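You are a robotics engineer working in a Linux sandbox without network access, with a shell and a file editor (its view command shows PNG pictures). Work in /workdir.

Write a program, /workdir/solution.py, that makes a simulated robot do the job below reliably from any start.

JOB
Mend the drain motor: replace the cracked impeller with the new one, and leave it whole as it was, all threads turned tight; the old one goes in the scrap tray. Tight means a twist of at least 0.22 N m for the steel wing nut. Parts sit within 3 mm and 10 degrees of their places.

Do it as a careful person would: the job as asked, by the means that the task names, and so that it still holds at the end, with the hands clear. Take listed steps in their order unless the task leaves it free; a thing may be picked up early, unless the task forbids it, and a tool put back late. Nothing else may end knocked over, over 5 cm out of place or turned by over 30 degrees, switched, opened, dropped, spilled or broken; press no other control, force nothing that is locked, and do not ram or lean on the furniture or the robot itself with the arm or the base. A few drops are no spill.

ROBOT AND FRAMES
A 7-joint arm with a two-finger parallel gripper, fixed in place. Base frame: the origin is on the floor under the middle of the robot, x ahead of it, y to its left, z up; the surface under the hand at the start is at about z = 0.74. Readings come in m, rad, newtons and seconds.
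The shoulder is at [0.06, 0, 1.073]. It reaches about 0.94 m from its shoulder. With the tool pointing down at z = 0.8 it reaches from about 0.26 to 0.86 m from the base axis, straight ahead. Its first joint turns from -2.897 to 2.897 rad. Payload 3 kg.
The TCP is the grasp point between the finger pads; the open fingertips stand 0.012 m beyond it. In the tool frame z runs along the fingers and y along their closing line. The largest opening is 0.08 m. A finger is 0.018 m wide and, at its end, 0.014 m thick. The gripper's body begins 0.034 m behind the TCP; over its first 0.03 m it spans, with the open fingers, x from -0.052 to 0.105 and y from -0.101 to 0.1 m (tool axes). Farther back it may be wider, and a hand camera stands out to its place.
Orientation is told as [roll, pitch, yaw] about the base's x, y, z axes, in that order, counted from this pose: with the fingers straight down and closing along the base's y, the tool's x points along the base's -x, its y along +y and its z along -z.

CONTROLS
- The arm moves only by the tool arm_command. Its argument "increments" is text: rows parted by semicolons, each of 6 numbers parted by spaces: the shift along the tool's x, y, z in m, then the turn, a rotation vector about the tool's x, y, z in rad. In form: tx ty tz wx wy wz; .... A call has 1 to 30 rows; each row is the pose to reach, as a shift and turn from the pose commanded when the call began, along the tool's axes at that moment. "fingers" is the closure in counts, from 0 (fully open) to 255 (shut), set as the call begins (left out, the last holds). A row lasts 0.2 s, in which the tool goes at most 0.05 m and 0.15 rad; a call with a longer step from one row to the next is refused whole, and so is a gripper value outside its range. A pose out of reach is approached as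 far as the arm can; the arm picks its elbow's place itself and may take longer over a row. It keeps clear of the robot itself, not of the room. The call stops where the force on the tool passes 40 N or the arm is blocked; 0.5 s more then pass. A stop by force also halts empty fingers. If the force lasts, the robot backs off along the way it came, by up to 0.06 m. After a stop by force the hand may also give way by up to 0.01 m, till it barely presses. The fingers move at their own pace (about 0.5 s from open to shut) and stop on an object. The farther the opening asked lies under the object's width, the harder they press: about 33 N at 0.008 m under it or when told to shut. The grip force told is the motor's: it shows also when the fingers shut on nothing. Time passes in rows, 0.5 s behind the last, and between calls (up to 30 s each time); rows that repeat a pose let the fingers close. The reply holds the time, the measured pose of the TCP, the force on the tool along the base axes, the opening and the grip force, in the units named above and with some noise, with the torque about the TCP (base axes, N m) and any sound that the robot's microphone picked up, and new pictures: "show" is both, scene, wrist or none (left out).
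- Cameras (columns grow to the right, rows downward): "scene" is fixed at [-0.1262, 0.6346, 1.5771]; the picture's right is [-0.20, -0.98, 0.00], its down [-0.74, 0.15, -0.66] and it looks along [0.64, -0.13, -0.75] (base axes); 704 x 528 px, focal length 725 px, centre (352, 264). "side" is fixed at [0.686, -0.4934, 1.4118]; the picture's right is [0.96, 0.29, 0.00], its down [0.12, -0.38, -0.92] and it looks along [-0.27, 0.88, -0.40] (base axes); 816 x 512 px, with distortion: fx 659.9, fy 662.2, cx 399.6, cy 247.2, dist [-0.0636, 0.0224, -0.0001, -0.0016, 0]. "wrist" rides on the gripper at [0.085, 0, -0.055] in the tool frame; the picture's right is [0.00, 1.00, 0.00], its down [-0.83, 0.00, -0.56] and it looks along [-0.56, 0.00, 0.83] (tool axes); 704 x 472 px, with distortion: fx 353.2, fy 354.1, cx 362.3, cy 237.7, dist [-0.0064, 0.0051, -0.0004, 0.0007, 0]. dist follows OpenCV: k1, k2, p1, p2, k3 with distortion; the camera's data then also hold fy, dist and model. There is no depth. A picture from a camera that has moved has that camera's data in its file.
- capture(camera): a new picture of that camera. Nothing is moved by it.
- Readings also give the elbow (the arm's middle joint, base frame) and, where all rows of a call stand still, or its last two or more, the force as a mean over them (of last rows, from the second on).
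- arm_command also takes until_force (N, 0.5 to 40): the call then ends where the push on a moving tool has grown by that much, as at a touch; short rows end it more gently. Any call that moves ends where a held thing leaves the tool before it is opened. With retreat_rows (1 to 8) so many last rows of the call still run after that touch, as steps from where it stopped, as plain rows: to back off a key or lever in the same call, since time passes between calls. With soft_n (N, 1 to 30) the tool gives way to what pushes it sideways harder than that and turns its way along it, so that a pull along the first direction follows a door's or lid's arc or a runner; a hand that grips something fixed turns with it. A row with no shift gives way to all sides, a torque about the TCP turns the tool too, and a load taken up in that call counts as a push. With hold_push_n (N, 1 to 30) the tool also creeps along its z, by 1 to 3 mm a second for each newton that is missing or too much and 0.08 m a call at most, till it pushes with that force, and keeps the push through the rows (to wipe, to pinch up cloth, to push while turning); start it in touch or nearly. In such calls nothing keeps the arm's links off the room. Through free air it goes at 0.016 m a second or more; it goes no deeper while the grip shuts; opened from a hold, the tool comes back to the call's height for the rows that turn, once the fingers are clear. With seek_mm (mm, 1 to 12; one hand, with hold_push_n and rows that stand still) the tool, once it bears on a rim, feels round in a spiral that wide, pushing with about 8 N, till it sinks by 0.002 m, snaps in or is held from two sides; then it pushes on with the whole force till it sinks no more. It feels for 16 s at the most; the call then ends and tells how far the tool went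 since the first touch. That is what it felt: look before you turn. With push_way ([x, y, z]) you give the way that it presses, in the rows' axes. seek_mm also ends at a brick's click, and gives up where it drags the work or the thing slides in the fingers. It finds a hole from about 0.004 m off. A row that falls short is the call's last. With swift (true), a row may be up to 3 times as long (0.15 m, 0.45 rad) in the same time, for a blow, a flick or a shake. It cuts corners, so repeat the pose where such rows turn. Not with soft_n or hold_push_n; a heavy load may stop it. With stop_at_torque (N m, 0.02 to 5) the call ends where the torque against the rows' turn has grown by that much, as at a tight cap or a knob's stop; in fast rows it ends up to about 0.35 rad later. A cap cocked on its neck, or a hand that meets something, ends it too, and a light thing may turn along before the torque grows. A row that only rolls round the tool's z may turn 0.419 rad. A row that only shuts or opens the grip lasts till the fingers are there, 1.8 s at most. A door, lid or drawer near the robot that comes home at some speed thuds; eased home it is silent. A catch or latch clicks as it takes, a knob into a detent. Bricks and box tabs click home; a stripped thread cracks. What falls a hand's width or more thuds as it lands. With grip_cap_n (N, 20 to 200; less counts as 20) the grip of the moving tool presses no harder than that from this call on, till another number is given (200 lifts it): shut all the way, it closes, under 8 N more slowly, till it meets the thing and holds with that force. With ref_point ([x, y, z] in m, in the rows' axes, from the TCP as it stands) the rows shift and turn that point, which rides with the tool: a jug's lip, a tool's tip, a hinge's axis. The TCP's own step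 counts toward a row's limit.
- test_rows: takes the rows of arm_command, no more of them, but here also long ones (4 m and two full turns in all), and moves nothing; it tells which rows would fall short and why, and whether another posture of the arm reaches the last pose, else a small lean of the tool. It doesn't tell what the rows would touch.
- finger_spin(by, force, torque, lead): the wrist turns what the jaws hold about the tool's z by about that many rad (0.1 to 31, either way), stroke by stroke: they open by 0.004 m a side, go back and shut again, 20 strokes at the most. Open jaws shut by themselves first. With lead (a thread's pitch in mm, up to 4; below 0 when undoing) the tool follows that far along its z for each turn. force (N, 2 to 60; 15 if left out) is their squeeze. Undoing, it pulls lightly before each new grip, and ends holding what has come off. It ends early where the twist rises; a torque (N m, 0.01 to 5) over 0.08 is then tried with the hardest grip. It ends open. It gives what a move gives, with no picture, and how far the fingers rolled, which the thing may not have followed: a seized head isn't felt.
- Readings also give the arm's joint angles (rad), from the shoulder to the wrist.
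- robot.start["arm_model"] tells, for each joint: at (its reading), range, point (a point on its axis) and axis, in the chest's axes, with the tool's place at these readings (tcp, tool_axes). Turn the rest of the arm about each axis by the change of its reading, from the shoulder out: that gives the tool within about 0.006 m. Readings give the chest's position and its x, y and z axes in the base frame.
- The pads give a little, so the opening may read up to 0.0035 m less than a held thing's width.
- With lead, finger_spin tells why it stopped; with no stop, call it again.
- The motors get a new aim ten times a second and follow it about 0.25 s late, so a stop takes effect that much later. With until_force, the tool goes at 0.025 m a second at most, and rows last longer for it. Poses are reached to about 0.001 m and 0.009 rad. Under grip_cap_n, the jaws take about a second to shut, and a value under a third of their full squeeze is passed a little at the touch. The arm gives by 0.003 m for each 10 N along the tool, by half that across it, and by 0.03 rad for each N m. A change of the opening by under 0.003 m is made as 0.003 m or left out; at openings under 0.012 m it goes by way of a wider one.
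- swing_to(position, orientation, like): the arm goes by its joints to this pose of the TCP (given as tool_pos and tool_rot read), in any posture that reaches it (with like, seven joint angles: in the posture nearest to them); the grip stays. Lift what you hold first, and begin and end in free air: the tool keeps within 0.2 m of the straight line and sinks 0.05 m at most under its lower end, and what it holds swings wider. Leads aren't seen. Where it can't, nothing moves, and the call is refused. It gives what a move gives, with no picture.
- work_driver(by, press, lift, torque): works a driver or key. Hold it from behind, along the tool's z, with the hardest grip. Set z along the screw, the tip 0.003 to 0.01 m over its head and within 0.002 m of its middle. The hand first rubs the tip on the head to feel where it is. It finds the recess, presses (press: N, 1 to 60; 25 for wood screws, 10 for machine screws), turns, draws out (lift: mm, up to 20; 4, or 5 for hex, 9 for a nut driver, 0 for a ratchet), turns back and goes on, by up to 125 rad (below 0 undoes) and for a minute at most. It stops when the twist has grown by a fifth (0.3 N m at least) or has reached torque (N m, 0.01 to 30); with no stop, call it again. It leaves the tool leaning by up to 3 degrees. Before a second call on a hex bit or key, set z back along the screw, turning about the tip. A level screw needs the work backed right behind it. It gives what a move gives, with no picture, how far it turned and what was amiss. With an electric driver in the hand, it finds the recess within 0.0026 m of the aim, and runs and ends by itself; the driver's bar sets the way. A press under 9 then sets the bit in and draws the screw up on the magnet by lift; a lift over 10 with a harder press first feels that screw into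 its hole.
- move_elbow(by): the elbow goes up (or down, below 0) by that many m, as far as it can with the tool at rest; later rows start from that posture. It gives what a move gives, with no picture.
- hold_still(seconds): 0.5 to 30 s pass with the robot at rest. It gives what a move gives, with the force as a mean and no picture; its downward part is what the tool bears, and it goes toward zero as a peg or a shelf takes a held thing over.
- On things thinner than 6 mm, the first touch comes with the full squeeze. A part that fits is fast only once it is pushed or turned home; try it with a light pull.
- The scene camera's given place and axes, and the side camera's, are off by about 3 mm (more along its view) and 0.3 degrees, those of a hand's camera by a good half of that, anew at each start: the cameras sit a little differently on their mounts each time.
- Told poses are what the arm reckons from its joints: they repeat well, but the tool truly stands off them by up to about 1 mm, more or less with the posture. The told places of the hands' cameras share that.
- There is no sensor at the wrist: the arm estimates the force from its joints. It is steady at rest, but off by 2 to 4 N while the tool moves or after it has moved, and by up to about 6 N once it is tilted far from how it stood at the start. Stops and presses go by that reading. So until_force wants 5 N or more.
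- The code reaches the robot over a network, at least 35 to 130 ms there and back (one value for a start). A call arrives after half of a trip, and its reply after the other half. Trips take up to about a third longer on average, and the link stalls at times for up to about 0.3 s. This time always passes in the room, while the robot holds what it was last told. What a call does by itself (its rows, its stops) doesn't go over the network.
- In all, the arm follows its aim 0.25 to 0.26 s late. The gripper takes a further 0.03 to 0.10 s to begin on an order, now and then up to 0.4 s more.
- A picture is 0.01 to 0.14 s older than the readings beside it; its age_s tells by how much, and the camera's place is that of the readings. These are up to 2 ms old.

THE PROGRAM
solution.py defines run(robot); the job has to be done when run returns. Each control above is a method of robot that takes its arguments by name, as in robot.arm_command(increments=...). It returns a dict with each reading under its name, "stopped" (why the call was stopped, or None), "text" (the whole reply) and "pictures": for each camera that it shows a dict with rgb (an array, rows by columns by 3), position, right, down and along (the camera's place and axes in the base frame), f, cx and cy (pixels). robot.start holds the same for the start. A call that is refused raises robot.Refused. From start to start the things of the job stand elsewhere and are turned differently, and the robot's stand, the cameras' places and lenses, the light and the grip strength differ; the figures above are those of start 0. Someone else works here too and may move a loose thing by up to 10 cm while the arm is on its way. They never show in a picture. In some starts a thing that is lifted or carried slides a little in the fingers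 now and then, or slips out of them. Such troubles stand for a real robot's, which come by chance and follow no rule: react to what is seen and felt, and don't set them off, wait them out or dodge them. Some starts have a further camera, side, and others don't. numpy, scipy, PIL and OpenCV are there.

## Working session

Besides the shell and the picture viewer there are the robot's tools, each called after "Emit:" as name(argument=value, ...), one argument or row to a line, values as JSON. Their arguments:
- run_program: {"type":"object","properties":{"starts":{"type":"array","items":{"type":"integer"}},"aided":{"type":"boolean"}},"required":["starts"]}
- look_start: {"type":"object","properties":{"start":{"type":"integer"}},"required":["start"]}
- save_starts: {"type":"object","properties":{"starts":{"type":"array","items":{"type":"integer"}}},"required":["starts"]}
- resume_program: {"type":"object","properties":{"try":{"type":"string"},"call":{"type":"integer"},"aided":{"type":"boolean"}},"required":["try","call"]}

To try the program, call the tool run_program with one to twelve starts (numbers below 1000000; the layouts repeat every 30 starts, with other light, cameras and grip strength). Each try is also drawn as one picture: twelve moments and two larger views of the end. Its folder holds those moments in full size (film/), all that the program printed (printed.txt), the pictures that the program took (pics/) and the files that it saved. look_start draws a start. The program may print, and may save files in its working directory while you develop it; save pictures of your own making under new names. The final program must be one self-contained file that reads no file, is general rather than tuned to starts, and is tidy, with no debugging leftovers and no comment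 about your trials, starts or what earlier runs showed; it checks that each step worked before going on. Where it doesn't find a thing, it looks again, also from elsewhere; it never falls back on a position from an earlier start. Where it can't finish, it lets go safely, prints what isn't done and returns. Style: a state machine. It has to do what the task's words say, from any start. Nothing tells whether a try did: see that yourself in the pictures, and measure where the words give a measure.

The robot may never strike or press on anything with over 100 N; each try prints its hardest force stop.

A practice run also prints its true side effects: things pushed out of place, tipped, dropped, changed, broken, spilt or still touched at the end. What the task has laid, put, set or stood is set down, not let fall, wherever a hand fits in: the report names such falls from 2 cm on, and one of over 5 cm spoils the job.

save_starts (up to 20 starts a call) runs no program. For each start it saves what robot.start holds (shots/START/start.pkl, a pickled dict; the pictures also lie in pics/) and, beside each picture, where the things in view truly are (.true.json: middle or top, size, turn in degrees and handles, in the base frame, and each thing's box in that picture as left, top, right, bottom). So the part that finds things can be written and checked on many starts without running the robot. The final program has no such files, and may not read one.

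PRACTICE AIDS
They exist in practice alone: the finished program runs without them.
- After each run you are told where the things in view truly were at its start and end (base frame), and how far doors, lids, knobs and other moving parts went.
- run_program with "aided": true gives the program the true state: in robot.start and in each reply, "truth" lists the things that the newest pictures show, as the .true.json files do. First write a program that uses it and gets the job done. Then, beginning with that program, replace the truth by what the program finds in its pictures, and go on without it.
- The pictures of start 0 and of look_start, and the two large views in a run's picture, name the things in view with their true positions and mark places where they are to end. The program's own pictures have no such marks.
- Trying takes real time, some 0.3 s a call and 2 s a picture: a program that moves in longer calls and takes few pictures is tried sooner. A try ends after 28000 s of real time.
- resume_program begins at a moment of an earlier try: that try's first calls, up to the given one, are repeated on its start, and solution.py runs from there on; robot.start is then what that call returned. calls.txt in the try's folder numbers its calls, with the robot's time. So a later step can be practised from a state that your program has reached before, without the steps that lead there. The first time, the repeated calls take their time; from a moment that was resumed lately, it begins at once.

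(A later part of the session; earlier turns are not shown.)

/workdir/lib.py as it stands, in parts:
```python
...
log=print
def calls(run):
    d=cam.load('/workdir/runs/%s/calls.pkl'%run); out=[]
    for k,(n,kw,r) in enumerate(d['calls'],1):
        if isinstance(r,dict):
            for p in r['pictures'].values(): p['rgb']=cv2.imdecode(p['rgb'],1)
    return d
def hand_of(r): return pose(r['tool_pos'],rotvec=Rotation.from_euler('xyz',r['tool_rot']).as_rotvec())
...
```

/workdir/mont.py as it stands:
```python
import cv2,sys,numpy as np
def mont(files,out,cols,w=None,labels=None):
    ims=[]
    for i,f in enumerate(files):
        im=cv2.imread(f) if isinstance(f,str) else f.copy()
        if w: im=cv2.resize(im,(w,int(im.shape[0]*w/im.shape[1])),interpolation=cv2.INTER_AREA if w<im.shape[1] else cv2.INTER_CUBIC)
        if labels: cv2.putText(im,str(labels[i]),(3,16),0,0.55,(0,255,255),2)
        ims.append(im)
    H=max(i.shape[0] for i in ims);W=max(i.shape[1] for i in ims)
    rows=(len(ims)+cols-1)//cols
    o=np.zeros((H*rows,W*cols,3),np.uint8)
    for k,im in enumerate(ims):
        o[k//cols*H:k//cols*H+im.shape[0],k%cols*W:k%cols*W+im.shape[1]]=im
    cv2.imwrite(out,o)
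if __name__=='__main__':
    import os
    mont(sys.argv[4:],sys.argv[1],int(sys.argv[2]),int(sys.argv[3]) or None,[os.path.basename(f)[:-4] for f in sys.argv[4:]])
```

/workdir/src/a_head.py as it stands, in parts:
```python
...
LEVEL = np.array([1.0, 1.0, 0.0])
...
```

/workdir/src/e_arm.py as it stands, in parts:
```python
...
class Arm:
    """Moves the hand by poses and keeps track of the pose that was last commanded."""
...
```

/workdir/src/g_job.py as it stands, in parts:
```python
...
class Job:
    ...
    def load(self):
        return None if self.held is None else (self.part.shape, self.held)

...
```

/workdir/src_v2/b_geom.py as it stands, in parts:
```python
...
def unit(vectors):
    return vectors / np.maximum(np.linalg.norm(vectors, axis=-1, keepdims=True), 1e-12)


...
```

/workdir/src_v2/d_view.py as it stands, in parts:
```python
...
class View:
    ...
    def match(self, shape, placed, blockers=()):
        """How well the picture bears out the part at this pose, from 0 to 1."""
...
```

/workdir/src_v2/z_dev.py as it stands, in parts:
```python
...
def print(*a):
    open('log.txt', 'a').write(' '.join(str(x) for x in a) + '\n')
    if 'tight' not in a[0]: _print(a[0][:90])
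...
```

```bash
cd /workdir; cat > t21.py <<'E'
from lib import *
import types,glob,re
def states(run):
    S={}
    for l in open('runs/%s/log.txt'%run):
        m=re.match(r' *[\d.]+ s  (.*) #(\d+)',l)
        if m: S[int(m[2])+1]=m[1]
    return S
for run in sys.argv[1:]:
    d=cam.load('runs/%s/calls.pkl'%run); S=states(run)
    arm=Arm(types.SimpleNamespace(start=d['start']))
    print(run); last=None; st=''
    for k,(n,kw,r) in enumerate(d['calls'],1):
        st=S.get(k,st)
        if not isinstance(r,dict) or 'joint angles' not in r: continue
        q=np.array(r['joint angles']); h=hand_of(r)
        aside=np.cross(unit((h[:3,3]-arm.shoulder)*LEVEL),r['elbow']-arm.shoulder)[2]
        if last is None or np.abs(q-last)[:3].max()>0.35 or n=='move_elbow':
            print(k,n[:8],st[:22].ljust(22),np.round(r['tool_pos'],2),np.round(r['tool_rot'],1),q.round(1),np.round(r['elbow'],2),round(aside,2)); last=q
E
python3 t21.py 017_start20 017_start21 | cut -c1-190
```

```text
017_start20
1 arm_comm find_pump              [ 0.35 -0.17  1.15] [0. 0. 0.] [-0.4 -0.7 -0.1  2.5 -0.1  1.3 -0.4] [-0.09  0.04  1.36] -0.04
2 arm_comm find_pump              [0.59 0.   1.15] [ 0.  -0.   1.6] [ 0.1 -0.1 -0.1  2.  -0.   1.3 -1.6] [ 0.11 -0.    1.4 ] -0.0
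8 arm_comm calibrate              [0.59 0.17 0.96] [0.  0.  3.1] [-0.   0.2  0.4  2.2 -0.1  0.8 -2.7] [0.2  0.02 1.37] -0.02
38 arm_comm unscrew left wing nut  [0.54 0.18 0.88] [0.  0.  2.7] [-0.5  0.3  0.8  2.4 -0.4  0.6 -2.1] [ 0.22 -0.01  1.36] -0.07
40 arm_comm unscrew left wing nut  [0.54 0.18 0.9 ] [-0.  -0.  -0.4] [-0.1  0.2  0.4  2.4 -0.1  0.6  0.9] [0.19 0.02 1.37] -0.02
43 arm_comm unscrew left wing nut  [0.54 0.18 0.88] [-0.   0.   2.7] [-0.6  0.3  0.9  2.4 -0.5  0.6 -2. ] [ 0.22 -0.03  1.35] -0.09
45 arm_comm unscrew left wing nut  [0.54 0.17 0.9 ] [ 0.   0.  -0.4] [-0.2  0.2  0.5  2.4 -0.1  0.6  0.9] [0.19 0.02 1.37] -0.03
48 arm_comm unscrew left wing nut  [0.54 0.18 0.88] [-0.   0.   2.7] [-0.7  0.4  1.1  2.3 -0.6  0.7 -1.9] [ 0.23 -0.06  1.35] -0.11
50 arm_comm unscrew left wing nut  [0.54 0.17 0.91] [ 0.   0.  -0.4] [-0.3  0.2  0.6  2.4 -0.2  0.6  0.9] [0.19 0.01 1.37] -0.03
53 arm_comm unscrew left wing nut  [0.54 0.18 0.88] [-0.   0.   2.7] [-0.8  0.5  1.1  2.3 -0.7  0.7 -1.9] [ 0.24 -0.08  1.33] -0.14
55 arm_comm unscrew left wing nut  [0.54 0.17 0.91] [-0.   0.  -0.4] [-0.4  0.2  0.7  2.4 -0.2  0.6  0.9] [0.19 0.01 1.37] -0.04
58 arm_comm unscrew left wing nut  [0.54 0.18 0.88] [-0.   0.   2.7] [-0.9  0.6  1.2  2.3 -0.8  0.8 -1.8] [ 0.24 -0.1   1.32] -0.16
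60 arm_comm unscrew left wing nut  [0.54 0.18 0.91] [ 0.   0.  -0.4] [-0.4  0.2  0.8  2.4 -0.2  0.6  1. ] [0.19 0.   1.37] -0.04
63 arm_comm unscrew left wing nut  [0.54 0.18 0.88] [-0.   0.   2.7] [-0.9  0.6  1.2  2.3 -0.9  0.8 -1.8] [ 0.25 -0.12  1.31] -0.17
65 arm_comm unscrew left wing nut  [0.54 0.18 0.91] [ 0.  -0.  -0.4] [-0.5  0.2  0.8  2.4 -0.2  0.6  1. ] [ 0.19 -0.    1.37] -0.05
68 arm_comm unscrew left wing nut  [0.54 0.18 0.88] [-0.   0.   2.7] [-0.9  0.7  1.3  2.3 -0.9  0.8 -1.7] [ 0.25 -0.13  1.3 ] -0.18
70 arm_comm unscrew left wing nut  [0.54 0.18 0.91] [ 0.  -0.  -0.4] [-0.5  0.2  0.9  2.4 -0.3  0.7  1. ] [ 0.2  -0.01  1.37] -0.05
73 arm_comm unscrew left wing nut  [0.54 0.18 0.88] [-0.   0.   2.7] [-0.9  0.7  1.3  2.3 -0.9  0.9 -1.7] [ 0.25 -0.13  1.3 ] -0.19
75 arm_comm unscrew left wing nut  [0.54 0.17 0.91] [ 0.   0.  -0.4] [-0.6  0.2  0.9  2.4 -0.3  0.7  1. ] [ 0.2  -0.01  1.37] -0.06
78 arm_comm unscrew left wing nut  [0.54 0.18 0.88] [-0.   0.   2.7] [-1.   0.7  1.3  2.3 -1.   0.9 -1.7] [ 0.25 -0.14  1.29] -0.2
80 arm_comm unscrew left wing nut  [0.54 0.18 0.91] [ 0.  -0.  -0.4] [-0.6  0.2  0.9  2.4 -0.3  0.7  1. ] [ 0.2  -0.01  1.37] -0.06
83 arm_comm unscrew left wing nut  [0.54 0.18 0.88] [ 0.  -0.   2.7] [-1.   0.8  1.3  2.3 -1.   0.9 -1.7] [ 0.26 -0.15  1.29] -0.2
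92 arm_comm park left wing nut     [0.47 0.06 0.85] [ 0.  -0.   3.1] [-1.4  0.8  1.4  2.6 -1.2  0.8 -2.2] [ 0.18 -0.22  1.29] -0.23
94 arm_comm approach right wing nu [0.65 0.18 0.97] [ 0.   0.  -3.1] [-0.8  0.8  1.3  1.9 -0.9  1.2 -2.3] [ 0.29 -0.12  1.27] -0.18
95 move_elb approach right wing nu [0.65 0.18 0.97] [-0.  -0.  -3.1] [ 0.3  0.3  0.   1.9  0.   0.9 -2.9] [0.23 0.05 1.35] -0.0
105 arm_comm unscrew right wing nut [0.65 0.17 0.9 ] [ 0.  -0.   0.2] [ 0.7  0.5 -0.5  1.9  0.3  0.8 -0.1] [0.24 0.11 1.32] 0.06
108 arm_comm unscrew right wing nut [0.65 0.18 0.88] [0.  0.  2.6] [ 0.3  0.5 -0.   2.   0.   0.7 -2.4] [0.26 0.07 1.32] 0.01
110 arm_comm unscrew right wing nut [0.65 0.18 0.9 ] [ 0.   0.  -0.5] [ 0.8  0.5 -0.6  1.9  0.4  0.8  0.6] [0.24 0.12 1.32] 0.07
113 arm_comm unscrew right wing nut [0.65 0.18 0.88] [0.  0.  2.6] [ 0.3  0.5  0.   2.  -0.   0.7 -2.4] [0.27 0.06 1.32] -0.0
115 arm_comm unscrew right wing nut [0.65 0.18 0.9 ] [ 0.  -0.  -0.5] [ 0.8  0.5 -0.5  1.9  0.3  0.8  0.6] [0.24 0.12 1.32] 0.06
118 arm_comm unscrew right wing nut [0.65 0.18 0.88] [ 0.  -0.   2.6] [ 0.2  0.5  0.1  2.  -0.1  0.7 -2.3] [0.27 0.05 1.32] -0.01
120 arm_comm unscrew right wing nut [0.65 0.18 0.9 ] [-0.   0.  -0.5] [ 0.7  0.5 -0.4  1.9  0.2  0.8  0.6] [0.24 0.1  1.32] 0.05
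123 arm_comm unscrew right wing nut [0.65 0.18 0.88] [0.  0.  2.6] [ 0.1  0.5  0.2  2.  -0.1  0.7 -2.3] [0.27 0.04 1.32] -0.02
125 arm_comm unscrew right wing nut [0.65 0.18 0.9 ] [ 0.  -0.  -0.5] [ 0.6  0.4 -0.3  2.   0.2  0.8  0.7] [0.24 0.1  1.33] 0.04
128 arm_comm unscrew right wing nut [0.65 0.18 0.88] [0.  0.  2.6] [ 0.1  0.5  0.2  2.  -0.2  0.7 -2.3] [0.27 0.03 1.32] -0.03
130 arm_comm unscrew right wing nut [0.65 0.18 0.9 ] [ 0.   0.  -0.5] [ 0.6  0.4 -0.3  2.   0.2  0.8  0.7] [0.25 0.09 1.33] 0.03
133 arm_comm unscrew right wing nut [0.65 0.18 0.88] [0.  0.  2.6] [-0.   0.5  0.3  2.  -0.2  0.7 -2.2] [0.28 0.02 1.32] -0.04
135 arm_comm unscrew right wing nut [0.65 0.18 0.9 ] [ 0.  -0.  -0.5] [ 0.4  0.4 -0.2  2.   0.1  0.8  0.7] [0.25 0.08 1.33] 0.02
138 arm_comm unscrew right wing nut [0.65 0.18 0.88] [ 0.  -0.   2.6] [-0.1  0.5  0.4  2.  -0.3  0.7 -2.2] [0.28 0.02 1.32] -0.05
140 arm_comm unscrew right wing nut [0.65 0.18 0.91] [-0.   0.  -0.5] [ 0.4  0.4 -0.1  1.9  0.1  0.8  0.8] [0.25 0.07 1.33] 0.01
143 arm_comm unscrew right wing nut [0.65 0.18 0.88] [ 0.  -0.   2.6] [-0.1  0.5  0.5  1.9 -0.3  0.8 -2.2] [0.28 0.   1.31] -0.06
145 arm_comm unscrew right wing nut [0.65 0.18 0.91] [ 0.   0.  -0.5] [ 0.3  0.4 -0.   2.   0.   0.8  0.8] [0.25 0.06 1.33] 0.0
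148 arm_comm unscrew right wing nut [0.65 0.18 0.88] [0.  0.  2.6] [-0.2  0.5  0.5  1.9 -0.4  0.8 -2.1] [ 0.28 -0.    1.31] -0.07
150 arm_comm unscrew right wing nut [0.65 0.18 0.91] [ 0.   0.  -0.5] [ 0.3  0.4  0.   1.9 -0.   0.8  0.8] [0.26 0.06 1.33] -0.0
153 arm_comm unscrew right wing nut [0.65 0.18 0.88] [0.  0.  2.6] [-0.2  0.5  0.6  1.9 -0.4  0.8 -2.1] [ 0.28 -0.01  1.31] -0.07
155 arm_comm unscrew right wing nut [0.65 0.18 0.91] [ 0.  -0.  -0.5] [ 0.2  0.4  0.   2.  -0.   0.8  0.8] [0.26 0.05 1.33] -0.01
158 arm_comm unscrew right wing nut [0.65 0.18 0.88] [ 0.  -0.   2.6] [-0.3  0.5  0.6  1.9 -0.4  0.8 -2.1] [ 0.28 -0.01  1.31] -0.08
160 arm_comm unscrew right wing nut [0.65 0.18 0.91] [-0.   0.  -0.5] [ 0.2  0.4  0.1  1.9 -0.   0.8  0.8] [0.26 0.05 1.33] -0.01
163 arm_comm unscrew right wing nut [0.65 0.18 0.88] [-0.   0.   2.7] [-0.3  0.6  0.6  1.9 -0.5  0.8 -2.1] [ 0.29 -0.02  1.31] -0.08
165 arm_comm unscrew right wing nut [0.65 0.18 0.91] [ 0.   0.  -0.5] [ 0.2  0.4  0.1  2.  -0.1  0.8  0.8] [0.26 0.05 1.33] -0.01
168 arm_comm unscrew right wing nut [0.65 0.18 0.88] [0.  0.  2.6] [-0.3  0.6  0.7  1.9 -0.5  0.8 -2. ] [ 0.29 -0.02  1.3 ] -0.09
179 arm_comm approach cover         [0.6  0.18 0.97] [0.  0.  1.6] [-1.6 -0.5  1.9  2.1  0.6  1.  -1.7] [0.15 0.17 1.34] 0.13
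180 move_elb approach cover         [0.6  0.18 0.97] [0.  0.  1.6] [-1.8 -0.3  2.1  2.1  0.3  0.9 -1.5] [0.17 0.11 1.36] 0.07
190 arm_comm park cover             [ 0.65 -0.    0.83] [-0.   0.   1.3] [-2.4 -0.7  2.3  2.   0.8  0.8 -1.8] [0.28 0.13 1.28] 0.13
197 arm_comm approach cracked impel [0.6  0.18 0.95] [ 0.  -0.   1.6] [-1.8 -0.4  2.1  2.1  0.5  0.9 -1.6] [0.17 0.14 1.35] 0.09
207 arm_comm scrap cracked impeller [0.79 0.13 0.86] [0.  0.  1.6] [-2.4 -1.   2.4  1.3  0.7  1.1 -1.7] [0.33 0.15 1.18] 0.1
218 arm_comm approach new impeller  [0.6  0.29 0.85] [0.  0.5 2. ] [-1.5 -1.   2.   1.9  0.5  0.8 -1.7] [0.12 0.29 1.21] 0.22
219 move_elb approach new impeller  [0.6  0.29 0.85] [-0.   0.5  2. ] [-2.1 -0.6  2.7  1.9 -0.4  0.8 -1.1] [0.21 0.19 1.29] 0.09
222 move_elb approach new impeller  [0.61 0.27 0.8 ] [-0.   0.5  1.9] [-2.3 -0.7  2.8  1.9 -0.4  0.8 -1. ] [0.25 0.18 1.27] 0.08
231 arm_comm park new impeller      [0.43 0.13 0.81] [0.  0.5 2.1] [-1.8 -0.3  2.2  2.7 -0.8  0.4 -0.8] [0.15 0.13 1.36] 0.1
250 move_elb fit new impeller       [0.6  0.17 0.89] [ 0. -0.  0.] [-2.3 -0.4  2.6  2.2  0.3  0.7  0.1] [0.21 0.11 1.34] 0.06
263 arm_comm park new impeller      [0.43 0.13 0.86] [0. 0. 0.] [-1.4 -0.   1.7  2.7  0.   0.4  0.3] [0.14 0.03 1.39] 0.0
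267 arm_comm approach new impeller  [0.43 0.13 0.8 ] [-0. -0. -0.] [-1.9 -0.3  2.4  2.7  0.8  0.3 -0.2] [0.16 0.13 1.36] 0.09
276 arm_comm fit new impeller       [0.6  0.18 0.88] [-0.   0.   1.6] [-0.6  0.5  1.   2.1 -0.7  0.8 -0.8] [ 0.26 -0.07  1.32] -0.13
277 move_elb fit new impeller       [0.6  0.18 0.88] [ 0.  -0.   1.6] [-0.2  0.4  0.5  2.2 -0.3  0.7 -1.1] [0.24 0.   1.34] -0.05
329 arm_comm run_down left wing nut [0.54 0.18 0.88] [-0.   0.  -0.4] [ 0.2  0.2  0.1  2.4 -0.   0.6  0.8] [0.2  0.04 1.37] -0.01
345 arm_comm run_down left wing nut [0.54 0.18 0.88] [-0.   0.  -0.4] [ 0.6  0.2 -0.2  2.4  0.1  0.6  0.7] [0.19 0.06 1.37] 0.01
357 arm_comm run_down left wing nut [0.54 0.18 0.88] [-0.  -0.  -0.4] [ 1.   0.2 -0.6  2.4  0.2  0.6  0.6] [0.18 0.09 1.36] 0.04
359 arm_comm run_down left wing nut [0.54 0.18 0.88] [0.  0.  2.7] [ 0.6  0.2 -0.3  2.4  0.1  0.6 -2.4] [0.19 0.07 1.37] 0.02
361 arm_comm run_down left wing nut [0.54 0.18 0.88] [ 0.  -0.  -0.4] [ 1.1  0.3 -0.7  2.4  0.3  0.6  0.6] [0.18 0.11 1.36] 0.06
362 arm_comm run_down left wing nut [0.54 0.17 0.9 ] [0.  0.  2.7] [ 0.7  0.2 -0.4  2.4  0.1  0.6 -2.4] [0.18 0.06 1.37] 0.02
365 arm_comm run_down left wing nut [0.54 0.18 0.88] [ 0.   0.  -0.4] [ 1.2  0.3 -0.9  2.4  0.4  0.6  0.5] [0.17 0.12 1.36] 0.08
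366 arm_comm run_down left wing nut [0.54 0.18 0.9 ] [0.  0.  2.7] [ 0.8  0.2 -0.4  2.4  0.1  0.6 -2.4] [0.18 0.07 1.37] 0.02
369 arm_comm run_down left wing nut [0.54 0.18 0.88] [-0.  -0.  -0.4] [ 1.3  0.4 -1.   2.3  0.5  0.6  0.4] [0.16 0.14 1.35] 0.1
370 arm_comm run_down left wing nut [0.54 0.17 0.9 ] [-0.   0.   2.7] [ 0.9  0.2 -0.6  2.4  0.2  0.6 -2.5] [0.17 0.08 1.37] 0.03
400 arm_comm tighten left wing nut  [0.54 0.17 0.97] [-0.   0.   0.7] [ 1.4  0.  -1.1  2.3  0.1  0.8 -0.4] [0.14 0.04 1.39] 0.01
404 arm_comm approach right wing nu [0.43 0.22 0.79] [0.  0.  0.2] [ 1.2  0.4 -0.6  2.6  0.7  0.3 -0.2] [0.16 0.16 1.34] 0.08
414 arm_comm fit right wing nut     [0.65 0.18 0.9 ] [0.  0.  2.6] [ 0.9  0.5 -0.6  1.9  0.4  0.8 -2.6] [0.23 0.13 1.32] 0.08
419 arm_comm engage right wing nut  [0.65 0.18 0.88] [-0.  -0.  -0.5] [ 1.2  0.8 -1.1  1.9  0.9  1.   0.2] [0.21 0.23 1.25] 0.17
423 arm_comm run_down right wing nu [0.65 0.17 0.9 ] [0.  0.  2.7] [ 0.9  0.5 -0.6  1.9  0.4  0.8 -2.6] [0.23 0.13 1.32] 0.08
426 arm_comm run_down right wing nu [0.65 0.18 0.88] [-0.   0.  -0.5] [ 1.3  0.9 -1.1  1.9  0.9  1.   0.2] [0.21 0.23 1.25] 0.17
427 arm_comm run_down right wing nu [0.65 0.18 0.9 ] [-0.   0.   2.6] [ 0.9  0.5 -0.6  1.9  0.4  0.8 -2.6] [0.23 0.13 1.32] 0.08
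430 arm_comm run_down right wing nu [0.65 0.18 0.88] [-0.   0.  -0.5] [ 1.3  0.9 -1.1  1.9  0.9  1.   0.2] [0.21 0.23 1.25] 0.18
431 arm_comm run_down right wing nu [0.65 0.18 0.9 ] [-0.   0.   2.7] [ 0.9  0.5 -0.6  1.9  0.4  0.8 -2.6] [0.23 0.13 1.32] 0.08
434 arm_comm run_down right wing nu [0.65 0.18 0.88] [-0.   0.  -0.5] [ 1.3  0.9 -1.1  1.9  0.9  1.   0.2] [0.21 0.23 1.25] 0.18
435 arm_comm run_down right wing nu [0.65 0.17 0.9 ] [-0.   0.   2.7] [ 0.9  0.5 -0.6  1.9  0.4  0.8 -2.6] [0.23 0.13 1.32] 0.08
438 arm_comm run_down right wing nu [0.65 0.18 0.88] [-0.   0.  -0.5] [ 1.3  0.9 -1.1  1.9  0.9  1.   0.2] [0.21 0.23 1.25] 0.18
439 arm_comm run_down right wing nu [0.65 0.18 0.9 ] [0.  0.  2.7] [ 0.9  0.5 -0.7  1.9  0.4  0.8 -2.6] [0.23 0.14 1.31] 0.08
442 arm_comm run_down right wing nu [0.65 0.18 0.88] [-0.  -0.  -0.5] [ 1.3  0.9 -1.1  1.9  0.9  1.   0.2] [0.21 0.23 1.25] 0.18
443 arm_comm run_down right wing nu [0.65 0.18 0.9 ] [ 0.  -0.   2.7] [ 0.9  0.5 -0.7  1.9  0.4  0.8 -2.6] [0.23 0.14 1.31] 0.08
446 arm_comm run_down right wing nu [0.65 0.18 0.88] [-0.  -0.  -0.5] [ 1.3  0.9 -1.1  1.9  0.9  1.   0.2] [0.21 0.23 1.25] 0.18
447 arm_comm run_down right wing nu [0.65 0.18 0.9 ] [-0.   0.   2.6] [ 0.9  0.5 -0.7  1.9  0.4  0.8 -2.6] [0.23 0.14 1.32] 0.08
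450 arm_comm run_down right wing nu [0.65 0.18 0.88] [-0.  -0.  -0.5] [ 1.3  0.9 -1.1  1.9  0.9  1.   0.2] [0.21 0.23 1.25] 0.18
451 arm_comm run_down right wing nu [0.65 0.18 0.9 ] [0.  0.  2.7] [ 0.9  0.5 -0.7  1.9  0.4  0.8 -2.6] [0.23 0.14 1.31] 0.08
454 arm_comm run_down right wing nu [0.65 0.18 0.88] [ 0.  -0.  -0.5] [ 1.3  0.9 -1.1  1.9  0.9  1.   0.2] [0.21 0.23 1.25] 0.18
455 arm_comm run_down right wing nu [0.65 0.18 0.9 ] [-0.   0.   2.6] [ 0.9  0.5 -0.7  1.9  0.4  0.8 -2.6] [0.23 0.14 1.31] 0.08
458 arm_comm run_down right wing nu [0.65 0.18 0.88] [-0.  -0.  -0.5] [ 1.3  0.9 -1.1  1.9  1.   1.   0.2] [0.21 0.23 1.24] 0.18
459 arm_comm run_down right wing nu [0.65 0.18 0.9 ] [0.  0.  2.7] [ 0.9  0.5 -0.7  1.9  0.4  0.8 -2.7] [0.23 0.14 1.31] 0.09
462 arm_comm run_down right wing nu [0.65 0.18 0.88] [-0.  -0.  -0.5] [ 1.3  0.9 -1.1  1.9  1.   1.   0.2] [0.21 0.23 1.24] 0.18
463 arm_comm run_down right wing nu [0.65 0.18 0.9 ] [0.  0.  2.6] [ 0.9  0.5 -0.7  1.9  0.5  0.8 -2.7] [0.23 0.14 1.31] 0.09
466 arm_comm run_down right wing nu [0.65 0.18 0.88] [-0.  -0.  -0.5] [ 1.3  0.9 -1.1  1.9  1.   1.   0.2] [0.21 0.23 1.24] 0.18
467 arm_comm run_down right wing nu [0.65 0.18 0.9 ] [0.  0.  2.7] [ 0.9  0.5 -0.7  1.9  0.4  0.8 -2.7] [0.23 0.14 1.31] 0.09
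502 arm_comm tighten right wing nut [0.65 0.18 0.97] [ 0.  -0.   1.1] [ 1.2  0.6 -1.   1.9  0.6  1.  -1.2] [0.2  0.17 1.31] 0.12
504 arm_comm inspect                [0.76 0.09 1.06] [0. 0. 1.] [ 0.8  0.8 -1.   1.3  0.6  1.4 -1.2] [0.28 0.13 1.27] 0.1
017_start21
1 arm_comm find_pump              [0.47 0.23 1.15] [0. 0. 0.] [ 0.5 -0.3  0.   2.2  0.   1.3  0.5] [0.06 0.   1.4 ] 0.0
2 arm_comm find_pump              [0.13 0.44 1.15] [0.  0.  0.8] [ 0.9 -0.4  0.5  2.2  0.2  1.3  0.5] [-0.   -0.02  1.39] 0.06
4 arm_comm calibrate              [0.26 0.55 1.04] [0. 0. 0.] [ 0.7  0.2  0.5  2.  -0.1  1.   1.3] [0.13 0.11 1.37] -0.02
8 arm_comm calibrate              [0.26 0.55 0.96] [ 0.  -0.  -2.3] [ 0.3  0.4  1.   2.  -0.4  0.9 -2.5] [0.2  0.12 1.34] -0.09
10 arm_comm approach left wing nut [0.22 0.59 0.97] [0.  0.  2.4] [ 0.7  0.4  0.7  1.9 -0.3  0.9 -0.8] [0.17 0.15 1.34] -0.06
20 arm_comm unscrew left wing nut  [0.22 0.59 0.9 ] [-0.  -0.   0.5] [ 1.   0.4  0.3  2.  -0.2  0.8  0.9] [0.15 0.18 1.33] -0.04
23 arm_comm unscrew left wing nut  [0.22 0.59 0.88] [ 0.   0.  -2.6] [ 0.5  0.7  0.9  1.9 -0.7  0.9 -1.9] [0.24 0.17 1.29] -0.13
25 arm_comm unscrew left wing nut  [0.22 0.59 0.9 ] [ 0.  -0.   0.5] [ 1.   0.4  0.4  2.  -0.2  0.8  0.9] [0.15 0.18 1.33] -0.04
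28 arm_comm unscrew left wing nut  [0.22 0.59 0.88] [ 0.   0.  -2.6] [ 0.5  0.7  0.9  1.9 -0.7  0.9 -1.9] [0.24 0.17 1.29] -0.13
30 arm_comm unscrew left wing nut  [0.22 0.59 0.9 ] [0.  0.  0.5] [ 0.9  0.4  0.4  2.  -0.2  0.8  0.9] [0.15 0.18 1.33] -0.04
33 arm_comm unscrew left wing nut  [0.22 0.59 0.88] [ 0.   0.  -2.6] [ 0.5  0.7  0.9  1.9 -0.7  0.9 -1.9] [0.24 0.17 1.29] -0.13
35 arm_comm unscrew left wing nut  [0.22 0.59 0.9 ] [-0.   0.   0.5] [ 0.9  0.4  0.4  2.  -0.2  0.8  0.9] [0.15 0.18 1.33] -0.04
38 arm_comm unscrew left wing nut  [0.22 0.59 0.88] [-0.   0.  -2.6] [ 0.5  0.7  0.9  1.9 -0.7  0.9 -1.9] [0.25 0.17 1.28] -0.14
40 arm_comm unscrew left wing nut  [0.22 0.59 0.9 ] [ 0.  -0.   0.5] [ 0.9  0.4  0.4  2.  -0.2  0.8  0.9] [0.16 0.18 1.33] -0.05
43 arm_comm unscrew left wing nut  [0.22 0.59 0.88] [ 0.   0.  -2.6] [ 0.4  0.7  0.9  1.9 -0.7  0.9 -1.9] [0.25 0.16 1.28] -0.14
45 arm_comm unscrew left wing nut  [0.22 0.59 0.9 ] [-0.   0.   0.5] [ 0.9  0.4  0.4  2.  -0.3  0.8  1. ] [0.16 0.18 1.33] -0.05
48 arm_comm unscrew left wing nut  [0.22 0.59 0.88] [ 0.   0.  -2.6] [ 0.4  0.7  1.   1.9 -0.8  0.9 -1.9] [0.25 0.16 1.28] -0.14
50 arm_comm unscrew left wing nut  [0.22 0.59 0.91] [ 0.  -0.   0.5] [ 0.9  0.4  0.4  2.  -0.3  0.8  1. ] [0.16 0.18 1.33] -0.05
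53 arm_comm unscrew left wing nut  [0.22 0.59 0.88] [-0.   0.  -2.6] [ 0.4  0.7  1.   1.9 -0.8  0.9 -1.9] [0.25 0.16 1.28] -0.14
55 arm_comm unscrew left wing nut  [0.22 0.59 0.91] [0.  0.  0.5] [ 0.9  0.4  0.5  2.  -0.3  0.8  1. ] [0.16 0.18 1.33] -0.05
58 arm_comm unscrew left wing nut  [0.22 0.59 0.88] [ 0.   0.  -2.6] [ 0.4  0.7  1.   1.9 -0.8  0.9 -1.9] [0.25 0.16 1.28] -0.14
60 arm_comm unscrew left wing nut  [0.22 0.59 0.91] [-0.   0.   0.5] [ 0.9  0.4  0.5  2.  -0.3  0.8  1. ] [0.16 0.18 1.33] -0.05
63 arm_comm unscrew left wing nut  [0.22 0.59 0.88] [-0.   0.  -2.6] [ 0.4  0.7  1.   1.9 -0.8  0.9 -1.9] [0.26 0.16 1.28] -0.15
65 arm_comm unscrew left wing nut  [0.22 0.59 0.91] [ 0.  -0.   0.5] [ 0.9  0.4  0.5  2.  -0.3  0.8  1. ] [0.16 0.18 1.33] -0.05
68 arm_comm unscrew left wing nut  [0.22 0.59 0.88] [ 0.   0.  -2.6] [ 0.4  0.7  1.   1.9 -0.8  0.9 -1.9] [0.26 0.16 1.28] -0.15
70 arm_comm unscrew left wing nut  [0.22 0.59 0.91] [0.  0.  0.5] [ 0.9  0.4  0.5  2.  -0.3  0.8  1. ] [0.16 0.18 1.33] -0.05
73 arm_comm unscrew left wing nut  [0.22 0.59 0.88] [ 0.   0.  -2.6] [ 0.4  0.7  1.   1.9 -0.8  0.9 -1.9] [0.26 0.16 1.27] -0.15
75 arm_comm unscrew left wing nut  [0.22 0.59 0.91] [-0.  -0.   0.5] [ 0.8  0.4  0.5  2.  -0.3  0.8  1. ] [0.17 0.18 1.33] -0.06
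78 arm_comm unscrew left wing nut  [0.22 0.59 0.88] [ 0.   0.  -2.6] [ 0.4  0.8  1.   1.9 -0.8  0.9 -1.9] [0.26 0.16 1.27] -0.15
82 arm_comm park left wing nut     [0.14 0.67 0.79] [ 0.   0.  -3.1] [ 0.8  1.   0.8  1.6 -0.8  0.9 -1.2] [0.22 0.25 1.2 ] -0.13
90 arm_comm approach right wing nu [0.3  0.51 0.97] [-0.   0.   2.4] [ 0.2  0.3  1.   2.1 -0.3  0.9 -1. ] [0.19 0.09 1.36] -0.08
100 arm_comm unscrew right wing nut [0.3  0.51 0.9 ] [-0.  -0.   0.3] [ 0.6  0.3  0.5  2.2 -0.3  0.7  1. ] [0.18 0.13 1.35] -0.05
103 arm_comm unscrew right wing nut [0.3  0.51 0.88] [ 0.   0.  -2.8] [ 0.1  0.6  1.   2.1 -0.8  0.8 -1.8] [0.28 0.1  1.3 ] -0.15
105 arm_comm unscrew right wing nut [0.3  0.51 0.9 ] [0.  0.  0.3] [ 0.6  0.3  0.6  2.2 -0.3  0.7  1. ] [0.18 0.13 1.35] -0.05
108 arm_comm unscrew right wing nut [0.3  0.51 0.88] [-0.   0.  -2.8] [ 0.1  0.7  1.1  2.1 -0.8  0.8 -1.8] [0.28 0.09 1.3 ] -0.16
110 arm_comm unscrew right wing nut [0.3  0.51 0.9 ] [ 0.  -0.   0.3] [ 0.6  0.3  0.6  2.2 -0.3  0.7  1. ] [0.18 0.13 1.35] -0.05
113 arm_comm unscrew right wing nut [0.3  0.51 0.88] [ 0.   0.  -2.8] [ 0.1  0.7  1.1  2.1 -0.8  0.9 -1.8] [0.28 0.09 1.3 ] -0.16
115 arm_comm unscrew right wing nut [0.3  0.51 0.9 ] [0.  0.  0.3] [ 0.5  0.3  0.6  2.2 -0.3  0.7  1. ] [0.18 0.13 1.35] -0.06
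118 arm_comm unscrew right wing nut [0.3  0.51 0.88] [-0.   0.  -2.8] [ 0.1  0.7  1.1  2.1 -0.9  0.9 -1.8] [0.29 0.09 1.29] -0.17
120 arm_comm unscrew right wing nut [0.3  0.51 0.9 ] [-0.   0.   0.3] [ 0.5  0.3  0.6  2.2 -0.3  0.7  1. ] [0.19 0.12 1.35] -0.06
123 arm_comm unscrew right wing nut [0.3  0.51 0.88] [-0.   0.  -2.8] [ 0.1  0.7  1.1  2.1 -0.9  0.9 -1.8] [0.29 0.09 1.29] -0.17
125 arm_comm unscrew right wing nut [0.3  0.51 0.9 ] [ 0.  -0.   0.3] [ 0.5  0.4  0.6  2.2 -0.3  0.7  1. ] [0.19 0.12 1.35] -0.06
128 arm_comm unscrew right wing nut [0.3  0.51 0.88] [-0.  -0.  -2.8] [ 0.   0.7  1.1  2.1 -0.9  0.9 -1.8] [0.29 0.08 1.29] -0.17
130 arm_comm unscrew right wing nut [0.3  0.51 0.91] [-0.   0.   0.3] [ 0.5  0.4  0.7  2.2 -0.3  0.7  1. ] [0.19 0.12 1.35] -0.06
133 arm_comm unscrew right wing nut [0.3  0.51 0.88] [ 0.   0.  -2.8] [ 0.   0.7  1.1  2.1 -0.9  0.9 -1.8] [0.3  0.08 1.28] -0.18
135 arm_comm unscrew right wing nut [0.3  0.51 0.91] [0.  0.  0.3] [ 0.5  0.4  0.7  2.2 -0.3  0.7  1. ] [0.19 0.12 1.35] -0.07
138 arm_comm unscrew right wing nut [0.3  0.51 0.88] [ 0.   0.  -2.8] [ 0.   0.8  1.2  2.1 -0.9  0.9 -1.8] [0.3  0.08 1.28] -0.18
140 arm_comm unscrew right wing nut [0.3  0.51 0.91] [-0.   0.   0.3] [ 0.4  0.4  0.7  2.1 -0.4  0.7  1. ] [0.2  0.12 1.34] -0.07
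143 arm_comm unscrew right wing nut [0.3  0.51 0.88] [ 0.   0.  -2.8] [ 0.   0.8  1.2  2.1 -0.9  0.9 -1.8] [0.3  0.08 1.28] -0.18
145 arm_comm unscrew right wing nut [0.3  0.51 0.91] [0.  0.  0.3] [ 0.4  0.4  0.7  2.2 -0.4  0.7  1. ] [0.2  0.12 1.35] -0.07
148 arm_comm unscrew right wing nut [0.3  0.51 0.88] [ 0.   0.  -2.8] [ 0.   0.8  1.2  2.1 -0.9  0.9 -1.8] [0.3  0.08 1.28] -0.19
150 arm_comm unscrew right wing nut [0.3  0.51 0.91] [0.  0.  0.3] [ 0.4  0.4  0.7  2.2 -0.4  0.7  1. ] [0.2  0.12 1.34] -0.07
153 arm_comm unscrew right wing nut [0.3  0.51 0.88] [ 0.   0.  -2.8] [ 0.   0.8  1.2  2.1 -0.9  0.9 -1.8] [0.3  0.08 1.28] -0.19
155 arm_comm unscrew right wing nut [0.3  0.51 0.91] [0.  0.  0.3] [ 0.4  0.4  0.8  2.2 -0.4  0.7  1.1] [0.2  0.12 1.34] -0.08
158 arm_comm unscrew right wing nut [0.3  0.51 0.88] [ 0.   0.  -2.8] [ 0.   0.8  1.2  2.1 -0.9  0.9 -1.8] [0.3  0.08 1.28] -0.19
169 arm_comm approach cover         [0.26 0.55 0.97] [0.  0.  0.8] [ 0.4  0.4  0.9  2.  -0.4  0.9  0.7] [0.19 0.12 1.35] -0.08
179 arm_comm park cover             [-0.02  0.58  0.83] [0.  0.  1.3] [ 0.9  0.7  0.8  2.  -0.7  0.7  0.9] [0.16 0.23 1.28] -0.13
186 arm_comm approach cracked impel [0.26 0.55 0.94] [0.  0.  0.8] [ 0.4  0.4  0.9  2.  -0.4  0.9  0.7] [0.2  0.12 1.34] -0.09
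202 arm_comm search cracked impelle [0.29 0.41 0.97] [ 0.  -0.  -0.1] [-0.2 -0.3  1.3  2.4  0.4  0.8  0.9] [0.01 0.09 1.38] 0.09
204 arm_comm search cracked impelle [0.33 0.38 0.97] [ 0.  -0.   1.8] [ 0.1 -0.2  0.9  2.5  0.2  0.8 -1. ] [0.06 0.06 1.39] 0.04
208 arm_comm scrap cracked impeller [0.32 0.41 0.86] [ 0.  -0.  -2.1] [ 0.2  0.3  0.8  2.4 -0.4  0.5 -2.9] [0.19 0.09 1.36] -0.07
219 arm_comm approach new impeller  [0.41 0.52 0.86] [0.  0.  2.3] [ 0.6  0.5  0.4  1.9 -0.3  0.7 -1.2] [0.23 0.16 1.3 ] -0.05
229 arm_comm search new impeller    [0.37 0.42 0.97] [-0.   0.  -0.2] [ 0.8  0.1  0.2  2.3 -0.   0.8  1.2] [0.12 0.08 1.38] -0.0
235 arm_comm approach new impeller  [0.39 0.59 0.86] [0.  0.  1.2] [ 1.1  0.6 -0.   1.7  0.   0.8 -0.1] [0.18 0.23 1.27] 0.0
246 arm_comm park new impeller      [0.2  0.36 0.84] [ 0.  -0.   1.3] [ 1.2  0.   0.   2.8  0.   0.3 -0.1] [0.1  0.09 1.38] -0.0
268 arm_comm fit new impeller       [0.26 0.55 0.85] [-0.   0.   0.8] [ 1.2  0.4  0.   2.1 -0.   0.6  0.5] [0.13 0.19 1.33] -0.0
276 arm_comm approach cover         [-0.02  0.58  0.89] [ 0.   0.  -1.8] [ 0.9  0.6  0.9  2.  -0.6  0.8 -2.3] [0.15 0.2  1.31] -0.11
278 arm_comm approach cover         [-0.02  0.58  0.89] [0.  0.  1.3] [ 1.4  0.4  0.3  2.1 -0.2  0.7  0.5] [0.07 0.19 1.33] -0.04
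298 arm_comm approach left wing nut [0.14 0.67 0.79] [ 0. -0. -0.] [ 1.4  0.8  0.1  1.7 -0.1  0.7  1.5] [0.11 0.28 1.24] -0.02
307 arm_comm fit left wing nut      [0.2  0.61 0.9 ] [0.  0.  2.9] [ 0.8  0.5  0.6  1.9 -0.4  0.8 -1.3] [0.18 0.18 1.31] -0.08
313 arm_comm engage left wing nut   [0.22 0.59 0.88] [-0.   0.   0.5] [ 1.1  0.5  0.2  2.  -0.1  0.7  0.9] [0.14 0.2  1.32] -0.02
317 arm_comm run_down left wing nut [0.22 0.59 0.9 ] [ 0.   0.  -2.6] [ 0.6  0.5  0.7  1.9 -0.5  0.9 -2. ] [0.2  0.17 1.31] -0.09
320 arm_comm run_down left wing nut [0.22 0.59 0.88] [ 0.  -0.   0.5] [ 1.1  0.4  0.2  2.  -0.1  0.7  0.9] [0.14 0.2  1.32] -0.02
321 arm_comm run_down left wing nut [0.22 0.59 0.9 ] [ 0.   0.  -2.6] [ 0.6  0.5  0.7  2.  -0.5  0.8 -2.1] [0.2  0.17 1.32] -0.09
324 arm_comm run_down left wing nut [0.22 0.59 0.88] [0.  0.  0.5] [ 1.1  0.5  0.2  2.  -0.1  0.7  0.8] [0.13 0.2  1.32] -0.02
325 arm_comm run_down left wing nut [0.22 0.59 0.9 ] [ 0.  -0.  -2.6] [ 0.7  0.5  0.7  2.  -0.4  0.8 -2.1] [0.19 0.17 1.32] -0.08
328 arm_comm run_down left wing nut [0.22 0.59 0.88] [0.  0.  0.5] [ 1.2  0.4  0.1  2.  -0.1  0.7  0.8] [0.13 0.2  1.32] -0.01
329 arm_comm run_down left wing nut [0.22 0.59 0.9 ] [-0.  -0.  -2.6] [ 0.7  0.5  0.6  2.  -0.4  0.8 -2.1] [0.18 0.17 1.32] -0.08
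332 arm_comm run_down left wing nut [0.22 0.59 0.88] [ 0.  -0.   0.5] [ 1.3  0.4  0.1  2.  -0.   0.7  0.8] [0.12 0.2  1.32] -0.01
333 arm_comm run_down left wing nut [0.22 0.59 0.9 ] [ 0.   0.  -2.6] [ 0.8  0.5  0.6  2.  -0.4  0.8 -2.1] [0.18 0.18 1.32] -0.07
336 arm_comm run_down left wing nut [0.22 0.59 0.88] [ 0.  -0.   0.5] [ 1.3  0.4  0.   2.  -0.   0.7  0.8] [0.11 0.2  1.32] -0.0
337 arm_comm run_down left wing nut [0.22 0.59 0.9 ] [-0.   0.  -2.6] [ 0.8  0.5  0.5  2.  -0.3  0.8 -2.2] [0.17 0.18 1.32] -0.06
340 arm_comm run_down left wing nut [0.22 0.59 0.88] [0.  0.  0.5] [ 1.3  0.4 -0.   2.   0.   0.7  0.8] [0.11 0.21 1.32] 0.01
341 arm_comm run_down left wing nut [0.22 0.59 0.9 ] [-0.  -0.  -2.6] [ 0.9  0.5  0.4  2.  -0.3  0.8 -2.2] [0.16 0.18 1.32] -0.05
344 arm_comm run_down left wing nut [0.22 0.59 0.88] [-0.  -0.   0.5] [ 1.4  0.5 -0.1  2.   0.   0.7  0.8] [0.1  0.21 1.32] 0.01
345 arm_comm run_down left wing nut [0.22 0.59 0.9 ] [ 0.   0.  -2.6] [ 0.9  0.4  0.4  2.  -0.3  0.8 -2.2] [0.16 0.18 1.33] -0.05
348 arm_comm run_down left wing nut [0.22 0.59 0.88] [ 0.  -0.   0.5] [ 1.4  0.5 -0.1  2.   0.1  0.7  0.7] [0.1  0.21 1.32] 0.02
349 arm_comm run_down left wing nut [0.22 0.59 0.9 ] [ 0.   0.  -2.6] [ 1.   0.4  0.4  2.  -0.2  0.8 -2.2] [0.15 0.18 1.33] -0.04
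352 arm_comm run_down left wing nut [0.22 0.59 0.88] [-0.   0.   0.5] [ 1.5  0.5 -0.2  2.   0.1  0.7  0.7] [0.09 0.21 1.32] 0.02
353 arm_comm run_down left wing nut [0.22 0.59 0.9 ] [ 0.   0.  -2.6] [ 1.   0.4  0.3  2.  -0.2  0.8 -2.2] [0.15 0.18 1.33] -0.04
356 arm_comm run_down left wing nut [0.22 0.59 0.88] [ 0.  -0.   0.5] [ 1.5  0.5 -0.2  2.   0.2  0.7  0.7] [0.09 0.21 1.32] 0.03
357 arm_comm run_down left wing nut [0.22 0.59 0.9 ] [ 0.   0.  -2.6] [ 1.1  0.4  0.3  2.  -0.2  0.8 -2.3] [0.14 0.19 1.33] -0.03
360 arm_comm run_down left wing nut [0.22 0.59 0.88] [0.  0.  0.5] [ 1.6  0.5 -0.3  2.   0.2  0.7  0.7] [0.08 0.21 1.32] 0.04
361 arm_comm run_down left wing nut [0.22 0.59 0.9 ] [ 0.  -0.  -2.6] [ 1.1  0.4  0.2  2.  -0.1  0.8 -2.3] [0.14 0.19 1.33] -0.02
390 arm_comm tighten left wing nut  [0.22 0.59 0.88] [ 0.  -0.   1.6] [ 1.5  0.5 -0.2  2.   0.1  0.7 -0.4] [0.1  0.21 1.32] 0.02
425 arm_comm engage right wing nut  [0.3  0.51 0.88] [-0.  -0.   0.3] [ 1.7  0.4 -0.6  2.2  0.3  0.7  0.5] [0.08 0.19 1.34] 0.07
429 arm_comm run_down right wing nu [0.3  0.51 0.9 ] [ 0.   0.  -2.8] [ 1.3  0.3 -0.2  2.2  0.1  0.7 -2.4] [0.12 0.16 1.35] 0.01
432 arm_comm run_down right wing nu [0.3  0.51 0.88] [ 0.  -0.   0.3] [ 1.8  0.4 -0.7  2.2  0.4  0.7  0.5] [0.07 0.19 1.34] 0.08
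433 arm_comm run_down right wing nu [0.3  0.51 0.9 ] [-0.  -0.  -2.8] [ 1.3  0.3 -0.2  2.2  0.1  0.7 -2.4] [0.12 0.16 1.35] 0.02
436 arm_comm run_down right wing nu [0.3  0.51 0.88] [-0.  -0.   0.3] [ 1.9  0.4 -0.7  2.2  0.4  0.7  0.5] [0.06 0.2  1.33] 0.09
437 arm_comm run_down right wing nu [0.3  0.51 0.9 ] [ 0.   0.  -2.8] [ 1.4  0.3 -0.3  2.2  0.1  0.7 -2.4] [0.11 0.16 1.35] 0.02
440 arm_comm run_down right wing nu [0.3  0.51 0.88] [ 0.  -0.   0.3] [ 1.9  0.5 -0.8  2.1  0.5  0.7  0.5] [0.05 0.2  1.33] 0.09
441 arm_comm run_down right wing nu [0.3  0.51 0.9 ] [ 0.   0.  -2.8] [ 1.4  0.3 -0.3  2.2  0.1  0.7 -2.5] [0.11 0.16 1.35] 0.03
444 arm_comm run_down right wing nu [0.3  0.51 0.88] [ 0.  -0.   0.3] [ 2.   0.5 -0.8  2.1  0.5  0.7  0.4] [0.04 0.21 1.32] 0.1
445 arm_comm run_down right wing nu [0.3  0.51 0.9 ] [ 0.  -0.  -2.8] [ 1.5  0.3 -0.4  2.2  0.2  0.7 -2.5] [0.1  0.17 1.35] 0.03
448 arm_comm run_down right wing nu [0.3  0.51 0.88] [ 0.  -0.   0.3] [ 2.   0.5 -0.9  2.1  0.6  0.7  0.4] [0.04 0.21 1.32] 0.11
449 arm_comm run_down right wing nu [0.3  0.51 0.9 ] [ 0.   0.  -2.8] [ 1.5  0.3 -0.4  2.2  0.2  0.7 -2.5] [0.1  0.17 1.35] 0.04
452 arm_comm run_down right wing nu [0.3  0.51 0.88] [ 0.  -0.   0.3] [ 2.   0.5 -0.9  2.1  0.6  0.8  0.4] [0.03 0.21 1.32] 0.12
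453 arm_comm run_down right wing nu [0.3  0.51 0.9 ] [-0.  -0.  -2.8] [ 1.6  0.3 -0.4  2.2  0.2  0.7 -2.5] [0.1  0.17 1.35] 0.04
456 arm_comm run_down right wing nu [0.3  0.51 0.88] [ 0.  -0.   0.3] [ 2.1  0.6 -1.   2.1  0.7  0.8  0.3] [0.02 0.22 1.31] 0.13
457 arm_comm run_down right wing nu [0.3  0.51 0.9 ] [ 0.   0.  -2.8] [ 1.6  0.3 -0.5  2.2  0.2  0.7 -2.5] [0.09 0.17 1.35] 0.04
460 arm_comm run_down right wing nu [0.3  0.51 0.88] [ 0.  -0.   0.3] [ 2.1  0.6 -1.   2.1  0.7  0.8  0.3] [0.01 0.22 1.31] 0.14
461 arm_comm run_down right wing nu [0.3  0.51 0.9 ] [ 0.  -0.  -2.8] [ 1.6  0.3 -0.5  2.2  0.3  0.7 -2.5] [0.09 0.17 1.35] 0.05
464 arm_comm run_down right wing nu [0.3  0.51 0.88] [ 0.  -0.   0.3] [ 2.1  0.6 -1.   2.1  0.8  0.8  0.3] [0.   0.22 1.3 ] 0.15
465 arm_comm run_down right wing nu [0.3  0.51 0.9 ] [ 0.   0.  -2.8] [ 1.7  0.3 -0.5  2.2  0.3  0.7 -2.5] [0.09 0.18 1.35] 0.05
468 arm_comm run_down right wing nu [0.3  0.51 0.88] [ 0.  -0.   0.3] [ 2.1  0.6 -1.   2.1  0.8  0.8  0.3] [-0.    0.23  1.3 ] 0.15
469 arm_comm run_down right wing nu [0.3  0.51 0.9 ] [-0.  -0.  -2.8] [ 1.7  0.3 -0.6  2.2  0.3  0.7 -2.6] [0.08 0.18 1.35] 0.05
472 arm_comm run_down right wing nu [0.3  0.51 0.88] [ 0.  -0.   0.3] [ 2.2  0.7 -1.1  2.1  0.8  0.8  0.3] [-0.    0.23  1.3 ] 0.16
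473 arm_comm run_down right wing nu [0.3  0.51 0.9 ] [ 0.   0.  -2.8] [ 1.7  0.4 -0.6  2.2  0.3  0.7 -2.6] [0.08 0.18 1.35] 0.06
513 arm_comm tighten right wing nut [0.3  0.51 0.97] [0.  0.  1.8] [ 2.1  0.3 -1.   2.1  0.4  0.9 -0.9] [0.05 0.16 1.36] 0.08
515 arm_comm inspect                [0.33 0.36 1.06] [0.  0.  1.8] [ 2.  -0.5 -1.   2.4 -0.5  1.1 -0.5] [ 0.17 -0.08  1.37] -0.14
```

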